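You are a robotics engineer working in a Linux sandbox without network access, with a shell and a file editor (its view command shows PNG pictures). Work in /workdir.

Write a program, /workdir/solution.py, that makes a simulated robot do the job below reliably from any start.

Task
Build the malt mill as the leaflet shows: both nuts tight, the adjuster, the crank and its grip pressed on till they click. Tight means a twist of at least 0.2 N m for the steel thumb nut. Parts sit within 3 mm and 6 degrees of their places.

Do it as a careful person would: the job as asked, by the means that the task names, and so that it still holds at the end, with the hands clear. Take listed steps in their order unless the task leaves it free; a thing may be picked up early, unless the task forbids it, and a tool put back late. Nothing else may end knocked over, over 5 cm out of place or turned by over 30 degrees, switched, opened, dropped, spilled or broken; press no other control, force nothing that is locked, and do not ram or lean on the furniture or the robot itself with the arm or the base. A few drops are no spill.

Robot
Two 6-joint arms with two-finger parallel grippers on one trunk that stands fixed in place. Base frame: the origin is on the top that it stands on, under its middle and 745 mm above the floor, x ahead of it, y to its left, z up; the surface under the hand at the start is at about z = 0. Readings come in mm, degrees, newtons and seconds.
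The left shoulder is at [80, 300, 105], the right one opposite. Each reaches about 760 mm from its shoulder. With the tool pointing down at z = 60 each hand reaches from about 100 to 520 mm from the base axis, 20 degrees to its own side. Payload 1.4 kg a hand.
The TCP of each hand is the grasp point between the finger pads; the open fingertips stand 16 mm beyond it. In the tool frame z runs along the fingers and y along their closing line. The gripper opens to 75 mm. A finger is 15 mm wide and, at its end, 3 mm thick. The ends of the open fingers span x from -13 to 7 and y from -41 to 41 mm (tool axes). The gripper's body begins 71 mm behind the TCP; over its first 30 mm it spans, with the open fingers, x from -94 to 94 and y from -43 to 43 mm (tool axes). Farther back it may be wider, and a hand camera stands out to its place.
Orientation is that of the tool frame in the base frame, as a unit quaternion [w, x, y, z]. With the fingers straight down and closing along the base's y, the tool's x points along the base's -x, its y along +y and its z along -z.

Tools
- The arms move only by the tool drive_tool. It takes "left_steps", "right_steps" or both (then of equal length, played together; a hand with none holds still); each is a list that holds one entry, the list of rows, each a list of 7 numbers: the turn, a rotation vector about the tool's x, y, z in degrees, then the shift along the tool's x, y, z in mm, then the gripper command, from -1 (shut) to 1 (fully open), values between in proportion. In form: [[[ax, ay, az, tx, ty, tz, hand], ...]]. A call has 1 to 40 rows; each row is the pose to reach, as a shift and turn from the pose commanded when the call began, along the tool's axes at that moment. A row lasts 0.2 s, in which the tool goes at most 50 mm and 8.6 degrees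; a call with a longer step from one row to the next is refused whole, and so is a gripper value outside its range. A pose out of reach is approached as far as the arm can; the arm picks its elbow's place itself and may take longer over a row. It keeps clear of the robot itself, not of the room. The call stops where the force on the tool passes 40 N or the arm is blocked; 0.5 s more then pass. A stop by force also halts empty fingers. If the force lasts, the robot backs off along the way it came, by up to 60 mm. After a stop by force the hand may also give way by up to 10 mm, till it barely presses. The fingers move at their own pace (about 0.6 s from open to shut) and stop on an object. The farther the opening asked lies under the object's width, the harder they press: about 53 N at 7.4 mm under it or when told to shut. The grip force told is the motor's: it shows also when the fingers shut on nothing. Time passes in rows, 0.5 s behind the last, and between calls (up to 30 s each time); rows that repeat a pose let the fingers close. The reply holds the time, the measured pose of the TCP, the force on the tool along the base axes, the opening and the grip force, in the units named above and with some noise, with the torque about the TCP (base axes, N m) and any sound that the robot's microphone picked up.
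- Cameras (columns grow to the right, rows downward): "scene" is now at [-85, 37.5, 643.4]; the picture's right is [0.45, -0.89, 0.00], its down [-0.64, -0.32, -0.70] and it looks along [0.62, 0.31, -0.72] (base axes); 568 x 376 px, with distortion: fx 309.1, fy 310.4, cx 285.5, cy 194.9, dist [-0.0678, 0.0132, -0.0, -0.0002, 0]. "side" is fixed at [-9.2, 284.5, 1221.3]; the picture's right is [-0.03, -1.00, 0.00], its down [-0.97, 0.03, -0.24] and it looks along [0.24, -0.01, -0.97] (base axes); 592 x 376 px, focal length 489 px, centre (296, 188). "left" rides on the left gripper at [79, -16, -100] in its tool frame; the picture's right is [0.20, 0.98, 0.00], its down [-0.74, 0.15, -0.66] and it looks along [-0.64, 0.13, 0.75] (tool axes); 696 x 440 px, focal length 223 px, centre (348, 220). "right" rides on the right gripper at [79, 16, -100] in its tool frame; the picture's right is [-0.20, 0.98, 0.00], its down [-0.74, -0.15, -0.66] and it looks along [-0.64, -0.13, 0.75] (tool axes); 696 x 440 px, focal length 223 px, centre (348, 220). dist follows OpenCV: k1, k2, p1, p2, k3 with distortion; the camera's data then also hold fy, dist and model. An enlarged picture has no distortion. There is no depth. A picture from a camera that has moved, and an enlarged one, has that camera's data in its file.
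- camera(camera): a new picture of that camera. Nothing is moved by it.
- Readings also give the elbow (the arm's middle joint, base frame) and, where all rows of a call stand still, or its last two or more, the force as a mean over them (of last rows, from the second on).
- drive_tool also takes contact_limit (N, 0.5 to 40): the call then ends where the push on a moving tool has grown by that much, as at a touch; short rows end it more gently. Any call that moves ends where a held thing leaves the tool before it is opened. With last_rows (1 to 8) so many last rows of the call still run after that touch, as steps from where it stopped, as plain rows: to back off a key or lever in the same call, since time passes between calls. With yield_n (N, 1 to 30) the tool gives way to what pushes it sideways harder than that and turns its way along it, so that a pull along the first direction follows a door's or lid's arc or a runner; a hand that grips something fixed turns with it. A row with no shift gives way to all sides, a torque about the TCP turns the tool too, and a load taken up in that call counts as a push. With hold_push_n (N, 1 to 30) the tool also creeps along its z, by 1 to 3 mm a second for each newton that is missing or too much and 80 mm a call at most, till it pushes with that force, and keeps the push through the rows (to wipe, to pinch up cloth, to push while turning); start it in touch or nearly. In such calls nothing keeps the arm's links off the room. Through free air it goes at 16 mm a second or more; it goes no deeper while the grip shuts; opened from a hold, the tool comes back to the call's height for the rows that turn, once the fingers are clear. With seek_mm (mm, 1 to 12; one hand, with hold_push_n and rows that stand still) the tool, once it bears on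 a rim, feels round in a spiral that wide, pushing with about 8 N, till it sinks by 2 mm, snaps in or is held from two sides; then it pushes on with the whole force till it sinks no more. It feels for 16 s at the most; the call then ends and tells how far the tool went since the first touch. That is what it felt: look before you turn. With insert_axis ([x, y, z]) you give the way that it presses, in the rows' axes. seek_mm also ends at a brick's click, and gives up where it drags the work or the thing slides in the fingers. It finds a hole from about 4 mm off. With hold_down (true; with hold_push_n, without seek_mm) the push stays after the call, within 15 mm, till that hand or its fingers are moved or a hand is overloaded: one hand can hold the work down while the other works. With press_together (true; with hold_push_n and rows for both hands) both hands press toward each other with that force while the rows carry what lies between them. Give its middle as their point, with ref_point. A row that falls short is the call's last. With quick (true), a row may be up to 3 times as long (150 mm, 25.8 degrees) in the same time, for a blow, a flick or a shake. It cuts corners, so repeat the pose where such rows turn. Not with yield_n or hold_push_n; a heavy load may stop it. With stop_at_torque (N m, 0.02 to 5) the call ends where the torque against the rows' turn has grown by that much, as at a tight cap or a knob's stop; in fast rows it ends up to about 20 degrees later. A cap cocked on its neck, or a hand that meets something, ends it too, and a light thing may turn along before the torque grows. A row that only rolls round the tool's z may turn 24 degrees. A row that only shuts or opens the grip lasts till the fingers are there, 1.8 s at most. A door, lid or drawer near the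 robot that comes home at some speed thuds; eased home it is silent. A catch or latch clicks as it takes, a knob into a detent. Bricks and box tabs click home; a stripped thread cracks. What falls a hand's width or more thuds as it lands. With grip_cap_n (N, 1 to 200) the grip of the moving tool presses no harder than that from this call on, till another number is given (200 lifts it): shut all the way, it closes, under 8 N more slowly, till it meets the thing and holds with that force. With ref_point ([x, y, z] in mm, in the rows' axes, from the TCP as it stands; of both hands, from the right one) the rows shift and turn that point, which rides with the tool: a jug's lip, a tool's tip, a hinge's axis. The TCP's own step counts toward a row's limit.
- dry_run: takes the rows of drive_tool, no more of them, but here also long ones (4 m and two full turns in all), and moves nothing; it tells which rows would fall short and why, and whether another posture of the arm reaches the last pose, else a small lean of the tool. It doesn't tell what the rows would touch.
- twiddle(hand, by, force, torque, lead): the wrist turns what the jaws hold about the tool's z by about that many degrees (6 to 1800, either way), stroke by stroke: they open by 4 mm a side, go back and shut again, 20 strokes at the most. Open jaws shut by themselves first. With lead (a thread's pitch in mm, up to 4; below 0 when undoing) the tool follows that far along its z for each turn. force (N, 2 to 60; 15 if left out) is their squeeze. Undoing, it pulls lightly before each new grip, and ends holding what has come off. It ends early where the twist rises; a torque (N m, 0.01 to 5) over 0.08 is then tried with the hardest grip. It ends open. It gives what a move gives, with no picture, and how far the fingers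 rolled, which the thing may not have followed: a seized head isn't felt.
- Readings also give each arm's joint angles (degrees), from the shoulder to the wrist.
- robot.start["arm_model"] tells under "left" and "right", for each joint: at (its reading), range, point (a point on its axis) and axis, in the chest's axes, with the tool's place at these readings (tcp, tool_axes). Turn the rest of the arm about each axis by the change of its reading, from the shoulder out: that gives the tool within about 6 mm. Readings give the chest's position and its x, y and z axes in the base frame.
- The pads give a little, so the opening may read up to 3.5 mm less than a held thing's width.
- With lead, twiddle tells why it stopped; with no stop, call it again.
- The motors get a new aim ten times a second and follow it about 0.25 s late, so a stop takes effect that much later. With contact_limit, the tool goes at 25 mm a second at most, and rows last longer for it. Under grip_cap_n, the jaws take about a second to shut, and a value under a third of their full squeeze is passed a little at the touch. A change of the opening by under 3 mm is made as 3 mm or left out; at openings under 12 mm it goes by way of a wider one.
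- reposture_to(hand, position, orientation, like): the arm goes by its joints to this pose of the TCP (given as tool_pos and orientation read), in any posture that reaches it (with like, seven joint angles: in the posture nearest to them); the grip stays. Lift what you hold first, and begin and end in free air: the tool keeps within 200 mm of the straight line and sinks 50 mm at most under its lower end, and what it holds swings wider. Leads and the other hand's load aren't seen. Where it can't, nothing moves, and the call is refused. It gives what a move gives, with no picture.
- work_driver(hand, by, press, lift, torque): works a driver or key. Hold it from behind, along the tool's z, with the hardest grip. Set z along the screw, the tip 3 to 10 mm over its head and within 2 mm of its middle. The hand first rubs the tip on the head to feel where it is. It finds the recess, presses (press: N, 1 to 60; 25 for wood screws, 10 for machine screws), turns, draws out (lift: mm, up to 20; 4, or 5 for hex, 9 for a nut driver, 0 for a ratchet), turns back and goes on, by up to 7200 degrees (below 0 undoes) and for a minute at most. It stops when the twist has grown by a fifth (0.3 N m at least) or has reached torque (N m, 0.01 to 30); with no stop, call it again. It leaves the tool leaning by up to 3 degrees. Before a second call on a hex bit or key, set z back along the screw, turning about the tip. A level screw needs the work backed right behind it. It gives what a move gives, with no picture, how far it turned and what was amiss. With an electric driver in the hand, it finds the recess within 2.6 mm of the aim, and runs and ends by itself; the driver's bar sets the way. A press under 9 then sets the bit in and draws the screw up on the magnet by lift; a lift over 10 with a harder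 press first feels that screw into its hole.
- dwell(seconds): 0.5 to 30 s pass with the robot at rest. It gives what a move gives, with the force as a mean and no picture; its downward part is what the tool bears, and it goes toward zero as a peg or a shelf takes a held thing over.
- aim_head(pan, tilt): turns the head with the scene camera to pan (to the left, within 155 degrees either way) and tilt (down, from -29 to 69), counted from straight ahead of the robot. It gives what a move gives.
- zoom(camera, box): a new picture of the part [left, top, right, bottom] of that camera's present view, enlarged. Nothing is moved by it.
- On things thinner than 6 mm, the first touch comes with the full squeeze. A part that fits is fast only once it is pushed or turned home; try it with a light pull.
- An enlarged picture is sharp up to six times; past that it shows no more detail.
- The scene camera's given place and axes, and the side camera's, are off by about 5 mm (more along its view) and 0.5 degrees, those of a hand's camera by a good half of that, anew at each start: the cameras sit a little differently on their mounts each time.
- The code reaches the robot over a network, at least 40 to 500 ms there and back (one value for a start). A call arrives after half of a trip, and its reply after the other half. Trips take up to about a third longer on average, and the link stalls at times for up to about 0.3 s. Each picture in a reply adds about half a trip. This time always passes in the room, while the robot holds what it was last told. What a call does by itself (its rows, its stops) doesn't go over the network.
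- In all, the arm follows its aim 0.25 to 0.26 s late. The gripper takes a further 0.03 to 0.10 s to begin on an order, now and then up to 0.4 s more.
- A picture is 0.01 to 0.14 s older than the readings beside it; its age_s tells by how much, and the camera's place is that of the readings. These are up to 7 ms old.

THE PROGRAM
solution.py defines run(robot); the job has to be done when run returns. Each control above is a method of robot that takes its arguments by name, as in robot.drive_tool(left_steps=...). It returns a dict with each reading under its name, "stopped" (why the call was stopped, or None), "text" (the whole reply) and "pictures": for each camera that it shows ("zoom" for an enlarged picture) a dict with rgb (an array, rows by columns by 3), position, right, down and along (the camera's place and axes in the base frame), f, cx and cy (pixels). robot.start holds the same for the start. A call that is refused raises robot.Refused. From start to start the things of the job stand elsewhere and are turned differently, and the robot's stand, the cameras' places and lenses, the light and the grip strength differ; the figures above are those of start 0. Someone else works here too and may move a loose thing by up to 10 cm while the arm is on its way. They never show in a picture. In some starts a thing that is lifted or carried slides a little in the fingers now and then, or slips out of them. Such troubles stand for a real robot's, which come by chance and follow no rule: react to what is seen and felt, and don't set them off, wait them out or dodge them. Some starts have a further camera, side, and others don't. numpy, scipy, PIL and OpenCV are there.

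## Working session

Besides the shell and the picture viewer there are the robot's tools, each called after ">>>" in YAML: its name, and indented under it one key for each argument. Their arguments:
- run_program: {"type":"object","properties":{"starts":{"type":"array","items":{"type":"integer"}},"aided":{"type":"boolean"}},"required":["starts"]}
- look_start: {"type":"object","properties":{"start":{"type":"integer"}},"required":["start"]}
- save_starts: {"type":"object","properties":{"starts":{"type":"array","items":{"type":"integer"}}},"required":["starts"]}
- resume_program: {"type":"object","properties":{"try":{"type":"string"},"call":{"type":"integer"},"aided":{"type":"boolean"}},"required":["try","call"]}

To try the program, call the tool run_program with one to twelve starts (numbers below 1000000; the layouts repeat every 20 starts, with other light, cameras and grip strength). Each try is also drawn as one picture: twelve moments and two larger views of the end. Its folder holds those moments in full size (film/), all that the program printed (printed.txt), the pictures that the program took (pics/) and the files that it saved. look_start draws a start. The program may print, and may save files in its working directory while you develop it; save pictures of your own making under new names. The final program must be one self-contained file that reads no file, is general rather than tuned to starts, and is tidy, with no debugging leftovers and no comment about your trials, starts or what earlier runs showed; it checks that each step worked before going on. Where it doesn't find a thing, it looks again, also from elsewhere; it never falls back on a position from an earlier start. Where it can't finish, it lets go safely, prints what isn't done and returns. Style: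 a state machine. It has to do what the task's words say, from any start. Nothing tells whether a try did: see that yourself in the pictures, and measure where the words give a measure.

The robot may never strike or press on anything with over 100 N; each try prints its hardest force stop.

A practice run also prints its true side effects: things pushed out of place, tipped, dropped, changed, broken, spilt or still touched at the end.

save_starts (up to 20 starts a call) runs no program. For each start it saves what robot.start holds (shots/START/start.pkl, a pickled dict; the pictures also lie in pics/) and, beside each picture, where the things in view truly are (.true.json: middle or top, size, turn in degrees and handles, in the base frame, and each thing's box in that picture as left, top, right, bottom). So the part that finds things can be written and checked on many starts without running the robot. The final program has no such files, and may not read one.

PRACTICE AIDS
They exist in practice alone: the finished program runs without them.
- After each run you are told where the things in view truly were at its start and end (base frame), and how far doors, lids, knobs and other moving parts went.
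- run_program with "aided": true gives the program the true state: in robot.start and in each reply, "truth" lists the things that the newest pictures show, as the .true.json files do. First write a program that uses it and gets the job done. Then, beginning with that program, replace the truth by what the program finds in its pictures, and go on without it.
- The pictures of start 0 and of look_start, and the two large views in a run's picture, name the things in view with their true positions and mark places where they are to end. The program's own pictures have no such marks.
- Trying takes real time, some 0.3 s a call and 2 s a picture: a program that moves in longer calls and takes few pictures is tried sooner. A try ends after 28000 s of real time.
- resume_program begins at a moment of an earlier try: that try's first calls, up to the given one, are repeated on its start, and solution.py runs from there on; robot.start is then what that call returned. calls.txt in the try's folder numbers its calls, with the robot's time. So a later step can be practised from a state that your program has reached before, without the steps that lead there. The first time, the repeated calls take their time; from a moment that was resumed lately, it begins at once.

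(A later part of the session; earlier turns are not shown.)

```bash
cd /workdir; ls; wc -l src/*; cat go
```

```text
dev
go
pics
runs
shots
solution.py
src
start0
    24 src/a_head.py
   181 src/b_kin.py
    58 src/c_calib.py
   136 src/d_shapes.py
   229 src/e_vision.py
   224 src/f_parts.py
   153 src/g_room.py
   136 src/h_arm.py
    58 src/i_eye.py
   263 src/j_find.py
   204 src/k_plan.py
   410 src/l_hand.py
   303 src/m_builder.py
  2379 total
#!/bin/bash
# ./go UNTIL [run:call ...]   env: CLS FIX SUB
u=$1; shift; d=""; for a in "$@"; do s=${a#*start}; d="$d ${s%%:*}:'$a',"; done
[ -n "$d" ] && st="{$d}" || st=None
printf "import sys;sys.path.insert(0,'/workdir/dev')\nimport h\ndef run(robot): h.run(robot,until=$u,state=$st${CLS:+,cls=h.$CLS}${FIX:+,fix=h.$FIX}${SUB:+,subset=$SUB})\n" > /workdir/solution.py
```

```bash
cd /workdir; cat src/a_head.py src/b_kin.py src/c_calib.py src/d_shapes.py
```

```text
"""Builds the malt mill as its leaflet shows, with the left arm and the camera on its hand.

Lengths are in mm, angles in degrees and forces in N. Poses are 4x4 matrices; the table's top is z = 0.
"""
import copy
import itertools
from collections import Counter
from contextlib import suppress
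from dataclasses import dataclass, field, replace
from enum import Enum, auto
from functools import cache, cached_property

import cv2
import numpy as np
from scipy import fft, ndimage
from scipy.optimize import least_squares
from scipy.sparse.csgraph import dijkstra
from scipy.spatial.transform import Rotation

UP = np.array([0.0, 0.0, 1.0])


class Trouble(Exception):
    """A move that cannot be planned, or that did not go as planned."""


# ---------------------------------------------------------------- poses

def pose(rotation=np.eye(3), position=(0, 0, 0)):
    rotation, position = np.asarray(rotation, float), np.asarray(position, float)
    out = np.zeros(np.broadcast_shapes(rotation.shape[:-2], position.shape[:-1]) + (4, 4))
    out[..., :3, :3], out[..., :3, 3], out[..., 3, 3] = rotation, position, 1
    return out


def shift(position):
    return pose(position=position)


def turn(axis, degrees):
    """A turn about the x, y or z axis (0, 1 or 2)."""
    angle = np.radians(degrees)
    i, j = (axis + 1) % 3, (axis + 2) % 3
    out = np.zeros(np.shape(angle) + (4, 4))
    out[..., axis, axis] = out[..., 3, 3] = 1
    out[..., i, i] = out[..., j, j] = np.cos(angle)
    out[..., j, i] = np.sin(angle)
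    out[..., i, j] = -out[..., j, i]
    return out


def inverse(frame):
    back = np.swapaxes(frame[..., :3, :3], -1, -2)
    return pose(back, -(back @ frame[..., :3, 3:])[..., 0])


def apply(frame, points):
    points = np.asarray(points, float)
    if points.ndim == 1:
        return frame[..., :3, :3] @ points + frame[..., :3, 3]
    return points @ np.swapaxes(frame[..., :3, :3], -1, -2) + frame[..., None, :3, 3]


def from_twist(twist):
    """The pose given by a rotation vector and a shift."""
    return pose(Rotation.from_rotvec(twist[:3], degrees=True).as_matrix(), twist[3:])


def to_twist(frame):
    return np.r_[Rotation.from_matrix(frame[:3, :3]).as_rotvec(degrees=True), frame[:3, 3]]


def length(vectors):
    return np.linalg.norm(vectors, axis=-1)


def unit(vectors):
    return vectors / np.maximum(length(vectors), 1e-9)[..., None]


def angle_between(a, b):
    return np.degrees(np.arccos(np.clip(np.sum(unit(a) * unit(b), -1), -1, 1)))


def heading(vector):
    return np.degrees(np.arctan2(vector[..., 1], vector[..., 0]))


def wrap(degrees):
    return (degrees + 180) % 360 - 180


def swing(frame, axis):
    """The frame turned about its origin by the least angle that lays its z along the axis."""
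    normal = np.cross(frame[:3, 2], axis)
    if length(normal) < 1e-9:
        normal = frame[:3, 0]
    rotation = Rotation.from_rotvec(unit(normal) * angle_between(frame[:3, 2], axis), degrees=True)
    return pose(rotation.as_matrix() @ frame[:3, :3], frame[:3, 3])


def spins(step):
    return turn(2, np.arange(0, 360, step))


def grid(*axes):
    """All combinations of the given values, one array for each axis."""
    return [values.ravel() for values in np.meshgrid(*axes, indexing="ij")]


# ---------------------------------------------------------------- the left arm's kinematics

ARM_FOOT = np.array([60.0, 300.0, 105.0])
SHOULDER_OUT, UPPER_ARM, FOREARM, WRIST_DROP = 20.0, 264.0, (245.0, 60.0), 74.0
WRIST_TO_TCP = np.array([44.0, 0.0, 166.3])
JOINT_MIN = np.array([-148.0, -88.0, 2.0, -88.0, 2.0, -118.0])
JOINT_MAX = np.array([173.0, 118.0, 175.0, 88.0, 178.0, 118.0])
WORK_MIN = np.maximum(JOINT_MIN, [-110, -55, 22, -88, 10, -118])
WORK_MAX = np.minimum(JOINT_MAX, [105, 118, 175, 88, 170, 118])


def link_frames(joints):
    """The frames at the shoulder, elbow, forearm's end, wrist and TCP."""
    q = np.moveaxis(np.asarray(joints, float), -1, 0)
    shoulder = shift(ARM_FOOT) @ turn(2, -q[0]) @ shift([SHOULDER_OUT, 0, 0]) @ turn(1, q[1])
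    elbow = shoulder @ shift([0, 0, UPPER_ARM]) @ turn(1, q[2] - 90)
    knuckle = elbow @ shift([FOREARM[0], 0, FOREARM[1]]) @ turn(1, q[3] - 90)
    wrist = knuckle @ shift([0, 0, -WRIST_DROP]) @ turn(0, q[4] - 90)
    tool = wrist @ turn(2, q[5]) @ turn(1, 180) @ shift(WRIST_TO_TCP)
    return shoulder, elbow, knuckle, wrist, tool


def forward(joints):
    return link_frames(joints)[-1]


def backward(tool):
    """The joint angles of a TCP pose, NaN beyond the arm's length."""
    wrist = apply(tool, -WRIST_TO_TCP) - ARM_FOOT
    yaw = heading(wrist)
    local = turn(2, -yaw) @ tool @ turn(1, 180)
    pitch = np.arctan2(local[..., 0, 2], local[..., 2, 2])
    out = length(wrist[..., :2]) - SHOULDER_OUT + WRIST_DROP * np.sin(pitch)
    high = wrist[..., 2] + WRIST_DROP * np.cos(pitch)
    fore = np.hypot(*FOREARM)
    with np.errstate(invalid="ignore"):
        bend = np.arccos((out ** 2 + high ** 2 - UPPER_ARM ** 2 - fore ** 2) / (2 * UPPER_ARM * fore))
    second = np.arctan2(out, high) - np.arctan2(fore * np.sin(bend), UPPER_ARM + fore * np.cos(bend))
    third = bend + np.arctan2(FOREARM[1], FOREARM[0])
    return np.degrees(np.stack([
        -np.radians(yaw), second, third, pitch + np.pi - second - third,
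        np.arccos(np.clip(local[..., 1, 2], -1, 1)), np.arctan2(local[..., 1, 0], local[..., 1, 1])], -1))


def joint_axes(joints):
    """A point on each joint's axis and its direction, and the frames of the links."""
    frames = shoulder, elbow, knuckle, wrist, tool = link_frames(joints)
    across = shoulder[..., :3, 1]
    points = [np.broadcast_to(ARM_FOOT, across.shape)] + [f[..., :3, 3] for f in (shoulder, elbow, knuckle, wrist, wrist)]
    axes = [np.broadcast_to(-UP, across.shape), across, across, across, wrist[..., :3, 0], wrist[..., :3, 2]]
    return np.stack(points, -2), np.stack(axes, -2), frames


def jacobian(joints):
    """How far the TCP goes for each degree of each joint (3 x 6)."""
    points, axes, frames = joint_axes(joints)
    return np.radians(np.cross(axes, frames[-1][:3, 3] - points)).T


@dataclass
class Load:
    """A force on the tool, along the base axes, and the point of the tool frame where it acts."""
    force: np.ndarray = field(default_factory=lambda: np.zeros(3))
    point: np.ndarray = field(default_factory=lambda: np.zeros(3))


def joint_torques(joints, load):
    """The torques that the arm's own weight and that the load put on the joints, in N m."""
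    points, axes, (shoulder, elbow, knuckle, wrist, tool) = joint_axes(joints)

    def torque(force, at):
        return np.sum(np.cross(at[..., None, :] - points, force[..., None, :]) * axes, -1) / 1000

    links = [(2, 11.8, apply(shoulder, [0, 0, UPPER_ARM / 2])), (3, 9.8, apply(elbow, [122, 0, 30])),
             (4, 4.4, apply(knuckle, [0, 0, -37])), (5, 3.9, wrist[..., :3, 3]), (6, 6.9, apply(tool, [-44, 0, -100]))]
    own = sum(torque(-weight * UP, centre) * (np.arange(6) < carriers) for carriers, weight, centre in links)
    return own, torque(load.force, tool[..., :3, 3] + (tool[..., :3, :3] @ load.point[..., None])[..., 0])


def joint_room(joints):
    """How far the joint nearest to the end of its working range is from it; negative beyond."""
    return np.nan_to_num(np.minimum(joints - WORK_MIN, WORK_MAX - joints).min(-1), nan=-99)


def read_tool(reply):
    w, x, y, z = reply["left_orientation"]
    return pose(Rotation.from_quat([x, y, z, w]).as_matrix(), reply["left_tool_pos"])


def read_joints(reply):
    """The joint readings, sharpened with the finer reading of the TCP's place."""
    joints = np.delete(np.array(reply["left_joint angles"], float), 2)
    slope = jacobian(joints)
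    miss = reply["left_tool_pos"] - forward(joints)[:3, 3]
    return joints + slope.T @ np.linalg.solve(slope @ slope.T + 4 * np.eye(3), miss)


# ---------------------------------------------------------------- where the hand and its camera truly are

CAMERA_MOUNT = pose(Rotation.from_matrix([[0.202, -0.739, -0.643], [0.979, 0.152, 0.133], [0, -0.656, 0.755]])
                    .as_matrix(), [78.7, -16.3, -100.1])
FOCAL, PICTURE = 223.1, np.array([696, 440])
BACKLASH = np.array([0.1, 0, 0, 0, 0, 0])
MOTOR_GIVE = np.degrees(1 / np.array([80, 80, 80, 10, 10, 10]))  # degrees for each N m, which the readings show

# What the readings miss, joint by joint: an offset, a give under torque, a play and an error of scale.
USUAL_ERRORS = np.array([[0, 0, 0, 0, 0, 0], [0, 0.03, 0.015, 0.28, 0.6, 0.6], [0, 0.17, 0, 0.05, 0.15, 0], [0] * 6])
ERROR_SPREAD = np.array([[0, 2, 2, 2.5, 2, 3], [0, 0.015, 0.02, 0.08, 0.3, 0], [0, 0.1, 0, 0.1, 0.2, 0],
                         [0.3, 0.2, 0.2, 0.2, 0.3, 0.15]])
PLAY_TORQUE = np.array([0.25, 0.25, 0.25, 0.05, 0.05, 0.05])
HOME = np.array([0.0, 10, 80, 65, 90, 0])


@dataclass
class Stance:
    """What the true pose of the hand follows from: the joint readings and the torques on the joints."""
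    joints: np.ndarray
    torques: np.ndarray


@dataclass
class Calibration:
    """The errors of the joints, the place of the camera on the hand and that of the arm on the table."""
    errors: np.ndarray = field(default_factory=USUAL_ERRORS.copy)
    mount: np.ndarray = field(default_factory=CAMERA_MOUNT.copy)
    foot: np.ndarray = field(default_factory=lambda: np.eye(4))

    SPREAD = np.r_[ERROR_SPREAD.ravel(), 0.3, 0.3, 0.3, 2.5, 2.5, 5, 0.7, 1, 4]

    @classmethod
    def from_deviations(cls, deviations):
        errors, mount, foot = np.split(deviations * cls.SPREAD, [24, 30])
        return cls(USUAL_ERRORS + errors.reshape(4, 6), CAMERA_MOUNT @ from_twist(mount),
                   from_twist([*foot[:2], 0, 0, 0, foot[2]]))

    def error(self, joints, torques):
        offset, give, play, scale = self.errors
        return offset + give * torques + play * np.tanh(torques / PLAY_TORQUE) + scale * np.radians(joints - HOME)

    def joints(self, stance):
        return stance.joints + self.error(stance.joints, stance.torques)

    def tool(self, joints):
        return self.foot @ forward(joints)

    def solve(self, tool):
        return backward(inverse(self.foot) @ tool)

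    def command(self, joints, load):
        """What the motors must be told so that the joints truly stand there and bear the load."""
        reading = joints - self.errors[0]
        own, outer = joint_torques(reading, load)
        return joints - self.error(reading, own + outer) - MOTOR_GIVE * outer


# ---------------------------------------------------------------- shapes

@dataclass
class Solid:
    """A box or a cylinder along z, with round holes (x, y, radius, from z, to z) along z."""
    centre: np.ndarray
    half: np.ndarray
    is_round: bool
    holes: tuple = ()

    def distance(self, points):
        """How far the points lie outside; the holes count as filled."""
        offset = np.abs(points - self.centre)
        if self.is_round:
            over = np.stack([np.hypot(offset[..., 0], offset[..., 1]), offset[..., 2]], -1) - self.half[1:]
        else:
            over = offset - self.half
        return length(np.maximum(over, 0)) + np.minimum(over.max(-1), 0)

    def hides(self, points, eye, margin):
        """Whether the solid, grown by the margin, lies between each point and the eye."""
        start, way, half = points - self.centre, eye - points + 1e-9, self.half + margin
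        ends = (np.array([-half, half])[:, None] - start) / way
        enter, leave = np.maximum(ends.min(0).max(1), 0), np.minimum(ends.max(0).min(1), 1)
        if self.is_round:
            a, b = np.sum(way[:, :2] ** 2, 1), np.sum(way[:, :2] * start[:, :2], 1)
            root = np.sqrt(np.maximum(b * b - a * (np.sum(start[:, :2] ** 2, 1) - half[0] ** 2), 0))
            enter, leave = np.maximum(enter, (-b - root) / a), np.minimum(leave, (-b + root) / a)
        hidden = enter < leave
        for x, y, radius, low, high in self.holes:
            passes = True
            for step in (enter, leave):
                at = points + way * step[:, None]
                passes &= (np.hypot(at[:, 0] - x, at[:, 1] - y) < radius - margin) & (at[:, 2] > low) & (at[:, 2] < high)
            hidden &= ~passes
        return hidden


class Shape:
    """Solids, the edges by which a picture shows them, and flutes, of which only the direction is known."""

    def __init__(self):
        self.solids, self.lines, self.arcs, self.barrels, self.flutes = [], [], [], [], []

    def box(self, centre, size, holes=(), axes=(0, 1, 2)):
        """A box with holes (x, y, radius) through it, and edges along the given axes."""
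        centre, half = np.array(centre, float), np.array(size) / 2
        self.solids.append(Solid(centre, half, False, tuple((x, y, r, -1e3, 1e3) for x, y, r in holes)))
        for axis, a, b in itertools.product(axes, (-1, 1), (-1, 1)):
            self.lines.append([centre + half * np.roll([end, a, b], axis) for end in (-1, 1)])
        self.arcs += [(x, y, centre[2] + side * half[2], r, 0, 360) for x, y, r in holes for side in (-1, 1)]
        return self

    def lathe(self, profile, at=(0, 0), bore=(), arc=(0, 360)):
        """A turned body from the (radius, z) outlines of its outside and of its bore, bottom first."""
        holes = ()
        if bore:
            holes = ((*at, min(bore)[0], bore[0][1] - 0.1, bore[-1][1] + 0.1),)
            self.arcs += [(*at, z, radius, 0, 360) for radius, z in bore]
        self.arcs += [(*at, z, radius, *arc) for radius, z in profile]
        for (r0, z0), (r1, z1) in zip(profile, profile[1:]):
            if z1 > z0:
                half = np.array([min(r0, r1), min(r0, r1), (z1 - z0) / 2])
                self.solids.append(Solid(np.array([*at, (z0 + z1) / 2]), half, True, holes))
                if r0 == r1:
                    self.barrels.append((*at, z0, z1, r0))
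        return self

    def add(self, other, offset):
        """Takes in another shape, shifted by the offset."""
        x, y, z = offset
        self.solids += [replace(solid, centre=solid.centre + offset, holes=tuple(
            np.add(hole, (x, y, 0, z, z)) for hole in solid.holes)) for solid in other.solids]
        self.lines += [np.add(line, offset) for line in other.lines]
        self.flutes += [np.add(line, offset) for line in other.flutes]
        self.arcs += [np.add(arc, (x, y, z, 0, 0, 0)) for arc in other.arcs]
        self.barrels += [np.add(barrel, (x, y, z, z, 0)) for barrel in other.barrels]
        return self

    @cached_property
    def size(self):
        return length(np.ptp(self.corners, axis=0))

    @cached_property
    def corners(self):
        """The corners of the box around the shape."""
        ends = np.array([solid.centre + side * solid.half for solid in self.solids for side in (-1, 1)])
        return np.stack(grid(*zip(ends.min(0), ends.max(0))), 1)

    @cached_property
    def skin(self):
        """Points on the surface of the shape."""
        points = []
        for solid in self.solids:
            spots = np.stack(grid(*[np.linspace(-0.9, 0.9, 3 + int(half ** 0.7)) for half in solid.half]), 1)
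            if solid.is_round:
                out = np.maximum(length(spots[:, :2]), np.abs(spots[:, 2]))
            else:
                out = np.abs(spots).max(1)
            spots = solid.centre + (spots / out[:, None].clip(0.1))[out > 0.8] * solid.half
            for x, y, radius, low, high in solid.holes:
                spots = spots[(length(spots[:, :2] - (x, y)) > radius + 1) | (spots[:, 2] < low) | (spots[:, 2] > high)]
            points.append(spots)
        return np.concatenate(points)

    def distance(self, points):
        return np.min([solid.distance(points) for solid in self.solids], 0)

    def hides(self, points, eye, margin=-0.15):
        hidden = np.zeros(len(points), bool)
        for solid in self.solids:
            hidden |= solid.hides(points, eye, margin)
        return hidden

    def edges(self, eye, spacing, fluted=False):
        """Points along all edges and along the flanks of the barrels as seen from the eye, and their directions."""
        lines, points, ways = self.lines + self.flutes * fluted, [], []
        for x, y, low, high, radius in self.barrels:
            towards = eye[:2] - (x, y)
            if length(towards) > radius:
                for side in (-1, 1):
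                    angle = np.arctan2(towards[1], towards[0]) + side * np.arccos(radius / length(towards))
                    lines.append([np.array([x + radius * np.cos(angle), y + radius * np.sin(angle), z])
                                  for z in (low, high)])
        for start, end in lines:
            count = max(int(length(end - start) / spacing), 1)
            points.append(start + np.outer((np.arange(count) + 0.5) / count, end - start))
            ways.append(np.tile(unit(end - start), (count, 1)))
        for x, y, z, radius, first, last in self.arcs:
            count = max(int(np.radians(last - first) * radius / spacing), 12)
            angle = np.radians(np.linspace(first, last, count, endpoint=False))
            points.append(np.c_[x + radius * np.cos(angle), y + radius * np.sin(angle), np.full(count, z)])
            ways.append(np.c_[-np.sin(angle), np.cos(angle), 0 * angle])
        return np.concatenate(points), np.concatenate(ways)
```

```bash
cd /workdir; cat src/e_vision.py src/f_parts.py
```

```text
# ---------------------------------------------------------------- fitting shapes to pictures

def edge_field(image, faint):
    """For each pixel the way of its edge, as a complex number of twice the angle that is near 1 for a clear edge."""
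    across, down = [cv2.Sobel(image, cv2.CV_32F, *order, scale=1 / 8) for order in ((1, 0), (0, 1))]
    xx, xy, yy = [cv2.transform(a * b, np.ones((1, 3))) for a, b in ((across, across), (across, down), (down, down))]
    return (xx - yy + 2j * xy) * (1 / (xx + yy + np.float32(faint) ** 2))


def doubled(normals):
    return (normals[..., 0] + 1j * normals[..., 1]) ** 2


class View:
    """A picture of the hand's camera, with the pose of the camera and the things that may hide others in it."""

    def __init__(self, picture, stance, opening=75.0):
        self.rgb, self.focal, self.stance, self.opening = picture["rgb"], picture["f"], stance, opening
        self.centre = np.array([picture["cx"], picture["cy"]]) - 0.5
        self.size = np.array(self.rgb.shape[1::-1])
        self.smooth = cv2.GaussianBlur(self.rgb.astype(np.float32), (0, 0), 0.8)
        self.grain = max(np.median(length(np.diff(self.smooth[::4], axis=1))), 0.25)
        self.camera = self.tool = None
        self.blockers, self.fields = [], {}

    def place(self, calibration):
        self.tool = calibration.tool(calibration.joints(self.stance))
        self.camera = self.tool @ calibration.mount
        return self

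    def behind(self, blockers):
        view = copy.copy(self)
        view.blockers = blockers
        return view

    def moved(self, move):
        view = copy.copy(self)
        view.tool, view.camera = move @ self.tool, move @ self.camera
        return view

    def among(self, things, target):
        """The same view with those things as blockers that may stand between the camera and the target."""
        eye, middle = self.camera[:3, 3], target.middle()

        def in_the_way(thing):
            sight = np.linspace(eye, middle, 20)
            return thing.kind.shape.distance(apply(inverse(thing.frame), sight)).min() < target.kind.shape.size / 2

        return self.behind([thing for thing in things if thing is not target and in_the_way(thing)])

    def colours(self, thing):
        """The z in its own frame and the colour of each visible point of a thing."""
        shape = thing.kind.shape
        points = shape.skin[~shape.hides(shape.skin, apply(inverse(thing.frame), self.camera[:3, 3]))]
        points = points[self.shows(apply(thing.frame, points))]
        columns, rows = np.round(self.project(apply(thing.frame, points))).astype(int).T
        return points[:, 2], self.smooth[rows, columns]

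    def level_points(self, height):
        """Where the lines of sight of every fourth pixel come down to a height."""
        rows, columns = grid(*[np.arange(2, size, 4) for size in self.size[::-1]])
        ways = np.c_[(np.c_[columns, rows] - self.centre) / self.focal, np.ones(len(rows))] @ self.camera[:3, :3].T
        return self.camera[:3, 3] + ways * (height - self.camera[2, 3]) / np.minimum(ways[:, 2:], -0.05)

    def project(self, points):
        local = (points - self.camera[:3, 3]) @ self.camera[:3, :3]
        return local[..., :2] / np.maximum(local[..., 2:], 1) * self.focal + self.centre

    def mm_per_pixel(self, point):
        local = apply(inverse(self.camera), point)
        return max(local[2], 20) / self.focal

    def shows(self, points, border=3):
        """Whether the points lie in the picture and neither the gripper nor a blocker hides them."""
        pixels = self.project(points)
        seen = np.all((pixels > border) & (pixels < self.size - 1 - border), 1)
        seen &= (points - self.camera[:3, 3]) @ self.camera[:3, 2] > 20
        to_tool = inverse(self.tool)
        seen[seen] = ~gripper_hides(apply(to_tool, points[seen]), apply(to_tool, self.camera[:3, 3]), self.opening)
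        for thing in self.blockers:
            back = inverse(thing.frame)
            seen[seen] = ~thing.kind.shape.hides(apply(back, points[seen]), apply(back, self.camera[:3, 3]), 0.5)
        return seen

    def outline(self, shape, frame, spacing, fluted=False):
        """The visible edge points of a shape, their pixels, and the normals of the edges in the picture."""
        eye = apply(inverse(frame), self.camera[:3, 3])
        points, ways = shape.edges(eye, spacing, fluted)
        clear = ~shape.hides(points, eye)
        points, ways = apply(frame, points[clear]), ways[clear] @ frame[:3, :3].T
        seen = self.shows(points)
        points, ways = points[seen], ways[seen]
        pixels = self.project(points)
        along = self.project(points + 0.1 * ways) - pixels
        long_enough = length(along) > 0.025 / self.mm_per_pixel(frame[:3, 3])
        return points[long_enough], pixels[long_enough], unit(along[long_enough]) @ [[0, 1], [-1, 0]]

    def agreement(self, shape, frames, blur):
        """How well the edges of the shape lie on the picture's in each of some like poses, and how many count."""
        middle = frames[len(frames) // 2]
        points, _, normals = self.outline(shape, middle, shape.size / 25, True)
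        if len(points) < 8:
            return np.zeros(len(frames)), 0
        step = max(round(0.7 * blur / self.mm_per_pixel(points.mean(0))), 1)
        if step not in self.fields:
            small = cv2.resize(self.smooth, None, fx=1 / step, fy=1 / step, interpolation=cv2.INTER_AREA)
            self.fields[step] = np.pad(edge_field(small, 1.5 + self.grain), 1)
        edges = self.fields[step]
        pixels = (self.project(apply(frames @ inverse(middle), points)) + 0.5) / step + 1
        columns, rows = np.moveaxis(np.clip(pixels, 0, np.array(edges.shape[::-1]) - 1).astype(int), -1, 0)
        return (edges[rows, columns] * doubled(normals).conj()).real.sum(1), len(points)

    def steps(self, pixels, normals, reach):
        """Where the colour steps along each normal, and how clearly (0 to 1; 0 where it does not)."""
        offsets = np.arange(-reach - 2, reach + 3, dtype=np.float32)
        along = normals @ [[0, 1], [-1, 0]]
        colours = 0
        for side in (-2, 0, 2):
            at = (pixels + side * along)[:, None] + offsets[:, None] * normals[:, None]
            colours = colours + cv2.remap(self.smooth, at.astype(np.float32), None, cv2.INTER_LINEAR,
                                          borderMode=cv2.BORDER_REPLICATE) / 3
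        slope = length(colours[:, 2:] - colours[:, :-2]) / 2
        left, middle, right = slope[:, :-2], slope[:, 1:-1], slope[:, 2:]
        peak = (middle > left) & (middle >= right)
        where = offsets[2:-2] + np.where(peak, (right - left) / np.maximum(2 * (2 * middle - left - right), 1e-6), 0)
        return where, peak * middle ** 2 / (middle ** 2 + (3 * self.grain) ** 2)


FINGER_SIDES = np.array([[1, 0, 0, 8.5], [0, 0, 1, 18], [-0.69, 0, 0.72, 24], [0, 0, -1, 75], [-1, 0, 0, 97],
                         [0, -1, 0, 1.0], [0, 0.94, 0.34, 10.5], [0, 1, 0, 29]])


def gripper_hides(points, eye, opening):
    """Whether a finger or the gripper's body lies between the points and the eye, all in the tool frame."""
    hidden = Solid(np.array([-44, 0, -105]), np.array([54, 48, 37]), False).hides(points, eye, 0)
    for side in (-1, 1):
        start, end = [p * [1, side, 1] - [0, opening / 2, 0] for p in (points, eye)]
        room = FINGER_SIDES[:, 3] - start @ FINGER_SIDES[:, :3].T
        rate = (end - start) @ FINGER_SIDES[:, :3].T + 1e-9
        enter = np.where(rate < 0, room / rate, 0).max(1, initial=0)
        hidden |= enter < np.where(rate > 0, room / rate, 1).min(1, initial=1)
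    return hidden


def pixel_slopes(view, points, normals, pivot):
    """How far each point crosses its edge in the picture for each degree and mm of a twist about the pivot."""
    local = (points - view.camera[:3, 3]) @ view.camera[:3, :3]
    push = np.c_[normals, -np.sum(normals * local[:, :2], 1) / local[:, 2]] * view.focal / local[:, 2:]
    push = push @ view.camera[:3, :3].T
    return np.c_[np.radians(np.cross(points - pivot, push)), push]


def nudge(frame, twist):
    """The frame turned about its own origin and shifted, both along the base axes."""
    step = from_twist(twist)
    return pose(step[:3, :3] @ frame[:3, :3], frame[:3, 3] + step[:3, 3])


def offset_from(frame, origin):
    return np.r_[to_twist(frame @ inverse(origin))[:3], frame[:3, 3] - origin[:3, 3]]


@dataclass
class Fit:
    frame: np.ndarray
    support: float
    points: int
    information: np.ndarray


def refine(shape, frame, views, spread, tolerances=(2.0, 1.0, 0.5, 0.3), prior=None):
    """Moves a shape till its edges lie on those of the pictures.

    The spread says how far it may go from the prior: six standard deviations, or their covariance.
    The support is the share of the visible edges found, beyond what chance gives.
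    """
    prior = frame if prior is None else prior
    stiffness = np.linalg.inv(np.diag(np.square(spread, dtype=float)) if np.ndim(spread) == 1 else spread)
    spacing = np.clip(shape.size / 50, 1.2, 6)
    support, count, information = 0.0, 0, np.zeros((6, 6))
    for tolerance in tolerances:
        evidence = []
        for view in views:
            points, pixels, normals = view.outline(shape, frame, spacing)
            if len(points) >= 8:
                scale = view.mm_per_pixel(points.mean(0))
                width = max(tolerance / scale, 0.7)
                evidence.append((pixel_slopes(view, points, normals, frame[:3, 3]), width, scale,
                                 *view.steps(pixels, normals, int(max(2.5 * width, 5)))))
        if not evidence:
            return Fit(frame, 0.0, 0, information)
        twist, away = np.zeros(6), offset_from(frame, prior)
        for _ in range(5):
            information, pull, found, count = np.zeros((6, 6)), np.zeros(6), 0.0, 0
            for slopes, width, scale, where, clarity in evidence:
                merit = clarity * np.exp(-0.5 * ((where - (slopes @ twist)[:, None]) / width) ** 2)
                rows, best = np.arange(len(where)), merit.argmax(1)
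                noise = (max(0.4 * width, 0.15 / scale)) ** 2 * max(len(rows) / 30, 1)
                weighted = slopes.T * merit[rows, best] / noise
                information += weighted @ slopes
                pull += weighted @ where[rows, best]
                found += merit[rows, best].sum() - 0.5 * np.minimum(2.5 * width * clarity.mean(1), 1).sum()
                count += len(rows)
            twist = np.linalg.solve(information + stiffness, pull - stiffness @ away)
        frame, support = nudge(frame, twist), found / count
    return Fit(frame, support, count, information)


def best_of(shape, frames, views, blur=1.5):
    """The one of some like poses that agrees best with the pictures, and how well (up to 1)."""
    sums, counts = zip(*[view.agreement(shape, frames, blur) for view in views])
    scores = np.sum(sums, 0) / max(sum(counts), 1)
    return frames[scores.argmax()], scores.max()


def displaced(frame, reach, step, yaws=(0,)):
    """The frame shifted sideways by all multiples of the step within the reach, and turned about the upright."""
    offsets = np.arange(-(reach // step), reach // step + 1) * step
    x, y, yaw = grid(offsets, offsets, yaws)
    return pose(turn(2, yaw)[:, :3, :3] @ frame[:3, :3], frame[:3, 3] + np.c_[x, y, 0 * x])


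def tipped(frame, reach, step):
    """The frame tipped about its origin by all multiples of the step within the reach."""
    angles = np.arange(-(reach // step), reach // step + 1) * step
    x, y = grid(angles, angles)
    return pose((turn(0, x) @ turn(1, y))[:, :3, :3] @ frame[:3, :3], frame[:3, 3])


# ---------------------------------------------------------------- the things of the job

MAT_TOP, MILL_FLOOR = 12.0, 29.6
ROLLER_X, ROD_X, ROD_TOP, CRANK_ARM = 16.5, 60.0, 123.2, 100.0


@dataclass
class Band:
    """A stretch where the fingers can hold a part. It runs along z of its frame, and they close along y."""
    width: float
    low: float
    high: float
    frame: np.ndarray = field(default_factory=lambda: np.eye(4))


@dataclass(eq=False)
class Kind:
    """A sort of thing. A part's frame lies under its middle as it sits in the mill, with z up."""
    name: str
    shape: Shape
    colour: tuple = ()
    bands: tuple = ()
    lies: tuple = ((0, 0),)  # the turns about x and y in which it can come to rest
    weight: float = 0.1
    centre: tuple = (0, 0, 8)
    is_round: bool = True
    reversible: bool = False
    stages: tuple = ((0, 0), (0, 90))  # the turns in which it may be put down on the way
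    tip: tuple = ()  # the z from which on it has another colour, and that colour
    crown: tuple = (8.5, 0, 16)  # where a fingertip can press on it

    @cached_property
    def middle(self):
        return self.shape.corners.mean(0)

    def resting(self, turns):
        """The pose in which it rests with these turns, with its middle over the origin."""
        frame = turn(1, turns[1]) @ turn(0, turns[0])
        points = apply(frame, self.shape.edges(np.zeros(3), 2)[0])
        return shift([*-(points.min(0) + points.max(0))[:2] / 2, -points[:, 2].min()]) @ frame


@dataclass(eq=False)
class Thing:
    kind: Kind
    frame: np.ndarray

    @property
    def is_block(self):
        return self.kind.name == "block"

    def corners(self):
        return apply(self.frame, self.kind.shape.corners)

    def middle(self):
        return self.corners().mean(0)

    def surround(self, margin):
        """Points around the thing, a margin away."""
        corners = self.kind.shape.corners
        return apply(self.frame, corners + margin * np.sign(corners - self.kind.middle))

    def skin(self):
        return apply(self.frame, self.kind.shape.skin)

    def overlaps(self, other):
        return self.is_near(other, 0) and any(np.quantile(a.distance(b.skin()), 0.1) < -1.5
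                                              for a, b in ((self, other), (other, self))) or (
            other.kind in PARTS and length(self.middle() - other.middle()) < 12)

    def resembles(self, other):
        return (self.kind is other.kind and length(self.middle() - other.middle()) < 8
                and angle_between(self.frame[:3, 2], other.frame[:3, 2]) < 25)

    def is_near(self, other, reach):
        mine, others = self.corners(), other.corners()
        return np.all(mine.min(0) < others.max(0) + reach) and np.all(others.min(0) < mine.max(0) + reach)

    def gap(self, others):
        """How far the thing is from touching the table or any of the others; negative inside them."""
        skin = self.skin()
        return min([skin[:, 2].min()] + [other.distance(skin).min() for other in others
                                         if not other.is_block and self.is_near(other, 20)])

    def dropped(self, others):
        """The thing lowered or raised till it rests on the table or on one of the others."""
        thing = replace(self, frame=shift(14 * UP) @ self.frame)
        for _ in range(4):
            thing.frame = shift(-np.clip(thing.gap(others), -4, 40) * UP) @ thing.frame
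        return thing

    def distance(self, points):
        return self.kind.shape.distance(apply(inverse(self.frame), points))


def roller(name, top, tip):
    shape = Shape().lathe([(4, 0), (5, 1), (5, 16), (15, 16), (16, 17), (16, 91), (15, 92), (5, 92),
                           (5, top - 1), (4, top)])
    shape.flutes = list(apply(spins(40), [[16, 0, 20], [16, 0, 88]]))
    return Kind(name, shape, (122, 122, 114), (Band(32, 17, 91), Band(10, 92, top - 1)), ((0, 0), (0, 90)),
                weight=5.0, centre=(0, 0, 57), stages=((0, 90),), tip=(top - 10, tip), crown=(0, 0, top))


def base_shape():
    shape = Shape().box((0, 0, -20), (199.6, 109.8, 14))
    shape.box((0, 0, -6.5), (155.7, 53.7, 13), [(side * ROLLER_X, 0, 8.2) for side in (-1, 1)])
    for side in (-1, 1):
        shape.lathe([(3.95, 0), (3.95, ROD_TOP - 1), (2.9, ROD_TOP)], (side * ROD_X, 0))
    return shape


def crank_shape():
    shape = Shape().lathe([(10.6, 0), (10.6, 24)], bore=[(5.5, 0), (5.5, 18)])
    shape.box((CRANK_ARM / 2, 0, 28), (CRANK_ARM, 22, 8), axes=(0,))
    shape.lathe([(11, 24), (11, 32)], arc=(90, 270)).lathe([(11, 24), (11, 32)], (CRANK_ARM, 0), arc=(-90, 90))
    return shape.lathe([(3.4, 32), (3.4, 67), (2.6, 68)], (CRANK_ARM, 0))


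def plate_shape():
    holes = [(side * x, 0, radius) for side in (-1, 1) for x, radius in ((ROLLER_X, 8.2), (ROD_X, 4.6))]
    return Shape().box((0, 0, 5), (155.7, 53.7, 9.7), holes)


def turned(profile, bore):
    return Shape().lathe(profile, bore=bore)


ANY_WAY = (0, 0), (0, 90), (0, 180)
BASE = Kind("base", base_shape(), is_round=False)
BUSH = Kind("bush", turned([(7.4, 0), (8, 0.6), (8, 9), (11, 9), (11, 15.65), (10.65, 16)], [(5.2, 0), (5.2, 15), (6.2, 16)]),
            (126, 100, 59), (Band(22, 9, 16), Band(16, 1, 9)), ((0, 0), (0, 72), (0, 180)),
            stages=((0, 0), (0, 90), (0, 105)))
LONG_ROLLER, SHORT_ROLLER = roller("long roller", 145, (75, 120, 82)), roller("short roller", 133, (175, 155, 60))
ROLLERS = LONG_ROLLER, SHORT_ROLLER
RING = Kind("ring", turned([(11.5, 0), (11.5, 8.5)], [(5.4, 0), (5.4, 8.5)]), (182, 182, 173), (Band(23, 0, 8.5),),
            ((0, 0), (0, 40), (0, 90)), centre=(0, 0, 4.25), reversible=True, crown=(8.5, 0, 8.5))
TUBE = Kind("tube", turned([(9.9, 0), (9.9, 93)], [(5.2, 0), (5.2, 93)]), (37, 40, 37), (Band(20, 0, 93),),
            ((0, 0), (0, 90)), weight=0.3, centre=(0, 0, 46.5), reversible=True, crown=(7.5, 0, 93))
PLATE = Kind("end plate", plate_shape(), (188, 69, 59), (Band(54, -24, 24, shift([0, 0, 5]) @ turn(1, 90)),),
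             weight=2.0, centre=(0, 0, 5), is_round=False, stages=((0, 0),), crown=(40, 0, 10))
NUT = Kind("nut", turned([(8, 0), (8, 5), (11.8, 5), (11.8, 15.6), (11.5, 16)], [(4.25, 0), (4.25, 16)]), (73, 80, 76),
           (Band(23.6, 5, 16),), ANY_WAY, weight=0.4)
ADJUSTER = Kind("adjuster", turned([(11.5, 0), (11.5, 14.8), (10.3, 16)], [(5.2, 0), (5.2, 12)]), (165, 140, 47),
                (Band(23, 0, 14.8),), ANY_WAY, crown=(0, 0, 16))
CRANK = Kind("crank", crank_shape(), (53, 82, 60),
             (Band(22, 0, 32), Band(21.2, 0, 23, turn(2, 90)), Band(6.8, 33, 67, shift([CRANK_ARM, 0, 0]) @ turn(2, 90)),
              Band(8, 12, 90, shift([0, 0, 28]) @ turn(1, 90) @ turn(2, 90))),
             ((0, 0), (90, 0), (-90, 0), (0, 15), (180, -20)), weight=0.7, centre=(42, 0, 26), is_round=False,
             stages=((0, 15), (-90, 0)), tip=(36, (120, 126, 122)), crown=(0, 0, 32))
GRIP = Kind("grip", turned([(10.5, 0), (11.5, 1), (11.5, 40), (11.5, 57), (9.5, 60)], [(4.2, 0), (4.2, 40)]),
            (138, 109, 72), (Band(23, 1, 57),), ANY_WAY, weight=0.2, centre=(0, 0, 31), crown=(0, 0, 60))
PARTS = BUSH, LONG_ROLLER, SHORT_ROLLER, RING, TUBE, PLATE, NUT, ADJUSTER, CRANK, GRIP

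STANDS, CRANK_REST = np.array([[100, 280.4, MAT_TOP], [100, 190.3, MAT_TOP]]), np.array([10, -283.5, MAT_TOP])


def bench_shape():
    """The mat, with the two roller stands, the crank's rest and the battens for the end plate."""
    shape = Shape().box((0, 0, MAT_TOP / 2), (320, 740, MAT_TOP)).box(CRANK_REST + 12 * UP, (44, 16, 24))
    for stand, side in zip(STANDS, (-1, 1)):
        shape.box(stand + 9 * UP, (34, 34, 18), [(*stand[:2], 5.5)]).box((100, 40 * side, MAT_TOP + 5), (66, 8, 10))
    return shape


BENCH = Kind("bench", bench_shape(), is_round=False)
BENCH_FROM_BASE = turn(2, -90) @ shift([45, 0, -MAT_TOP - MILL_FLOOR])


def block(low, high, frame=np.eye(4)):
    """A box-shaped space to keep out of."""
    return Thing(Kind("block", Shape().box(np.add(low, high) / 2, np.subtract(high, low))), frame)


def surroundings(bench, parts=()):
    """The clutter beside the mat, the wall, and the leaning leaflets, set back where parts have pushed them."""
    things = [block((330, -800, 0), (400, 800, 900), bench),
              block((-500, -800, 0), (200, -465, 45), bench), block((-500, 525, 0), (200, 800, 70), bench)]
    for y in np.arange(-733, 590, 221):
        half = block((0, y, 0), (40, y + 221, 420), bench @ shift([184, 0, 0]) @ turn(1, 30))
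        pushed = -min([0] + [half.distance(part.skin()).min() for part in parts])
        things.append(replace(half, frame=shift(1.2 * pushed * bench[:3, 0]) @ half.frame))
    return things


TRUNK = [block((-95, -60, 0), (50, 60, 800)), block((-100, -430, 0), (600, -235, 500))]


CLICK_PUSH, TIGHT, SEATED = 32.0, 0.45, 1.4  # N, N m and mm


@dataclass(eq=False)
class Step:
    """A part's seat in the frame of the base, and how far above the seat the part begins to fit."""
    kind: Kind
    seat: tuple
    entry: float
    push: float = 8.0  # how hard it is pressed while it is held
    drop: float = 0.0  # how far above its seat it may be let go
    lean: float = 0.0
    catches: tuple = ()  # further heights at which it may catch
    slack: float = 4.0  # how far above its seat it may stop before it is pressed or screwed
    loose_host: Kind = None  # the part that it goes onto, while that can still sway
    clicks: bool = False


LEAFLET = (
    Step(BUSH, (ROLLER_X, 0, -9), 9, drop=3),
    Step(BUSH, (-ROLLER_X, 0, -9), 9, drop=3),
    Step(LONG_ROLLER, (ROLLER_X, 0, -9), 16),
    Step(SHORT_ROLLER, (-ROLLER_X, 0, -9), 16),
    Step(RING, (ROLLER_X, 0, 83), 53, drop=3, loose_host=LONG_ROLLER),
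    Step(RING, (-ROLLER_X, 0, 83), 41, drop=3, loose_host=SHORT_ROLLER),
    Step(TUBE, (ROD_X, 0, 0), ROD_TOP),
    Step(TUBE, (-ROD_X, 0, 0), ROD_TOP),
    Step(PLATE, (0, 0, 93), 43, lean=9, catches=(31,)),
    Step(BUSH, (ROLLER_X, 0, 94), 42, drop=3, catches=(9,), loose_host=LONG_ROLLER),
    Step(BUSH, (-ROLLER_X, 0, 94), 30, drop=3, catches=(9,), loose_host=SHORT_ROLLER),
    Step(NUT, (ROD_X, 0, 103), 20.2, push=3, drop=7, slack=12),
    Step(NUT, (-ROD_X, 0, 103), 20.2, push=3, drop=7, slack=12),
    Step(ADJUSTER, (-ROLLER_X, 0, 112), 12, push=CLICK_PUSH, slack=7, clicks=True),
    Step(CRANK, (ROLLER_X, 0, 118), 18, push=3, slack=9, clicks=True),
    Step(GRIP, (ROLLER_X + CRANK_ARM, 0, 150), 36, push=CLICK_PUSH, slack=12, loose_host=CRANK, clicks=True))
```

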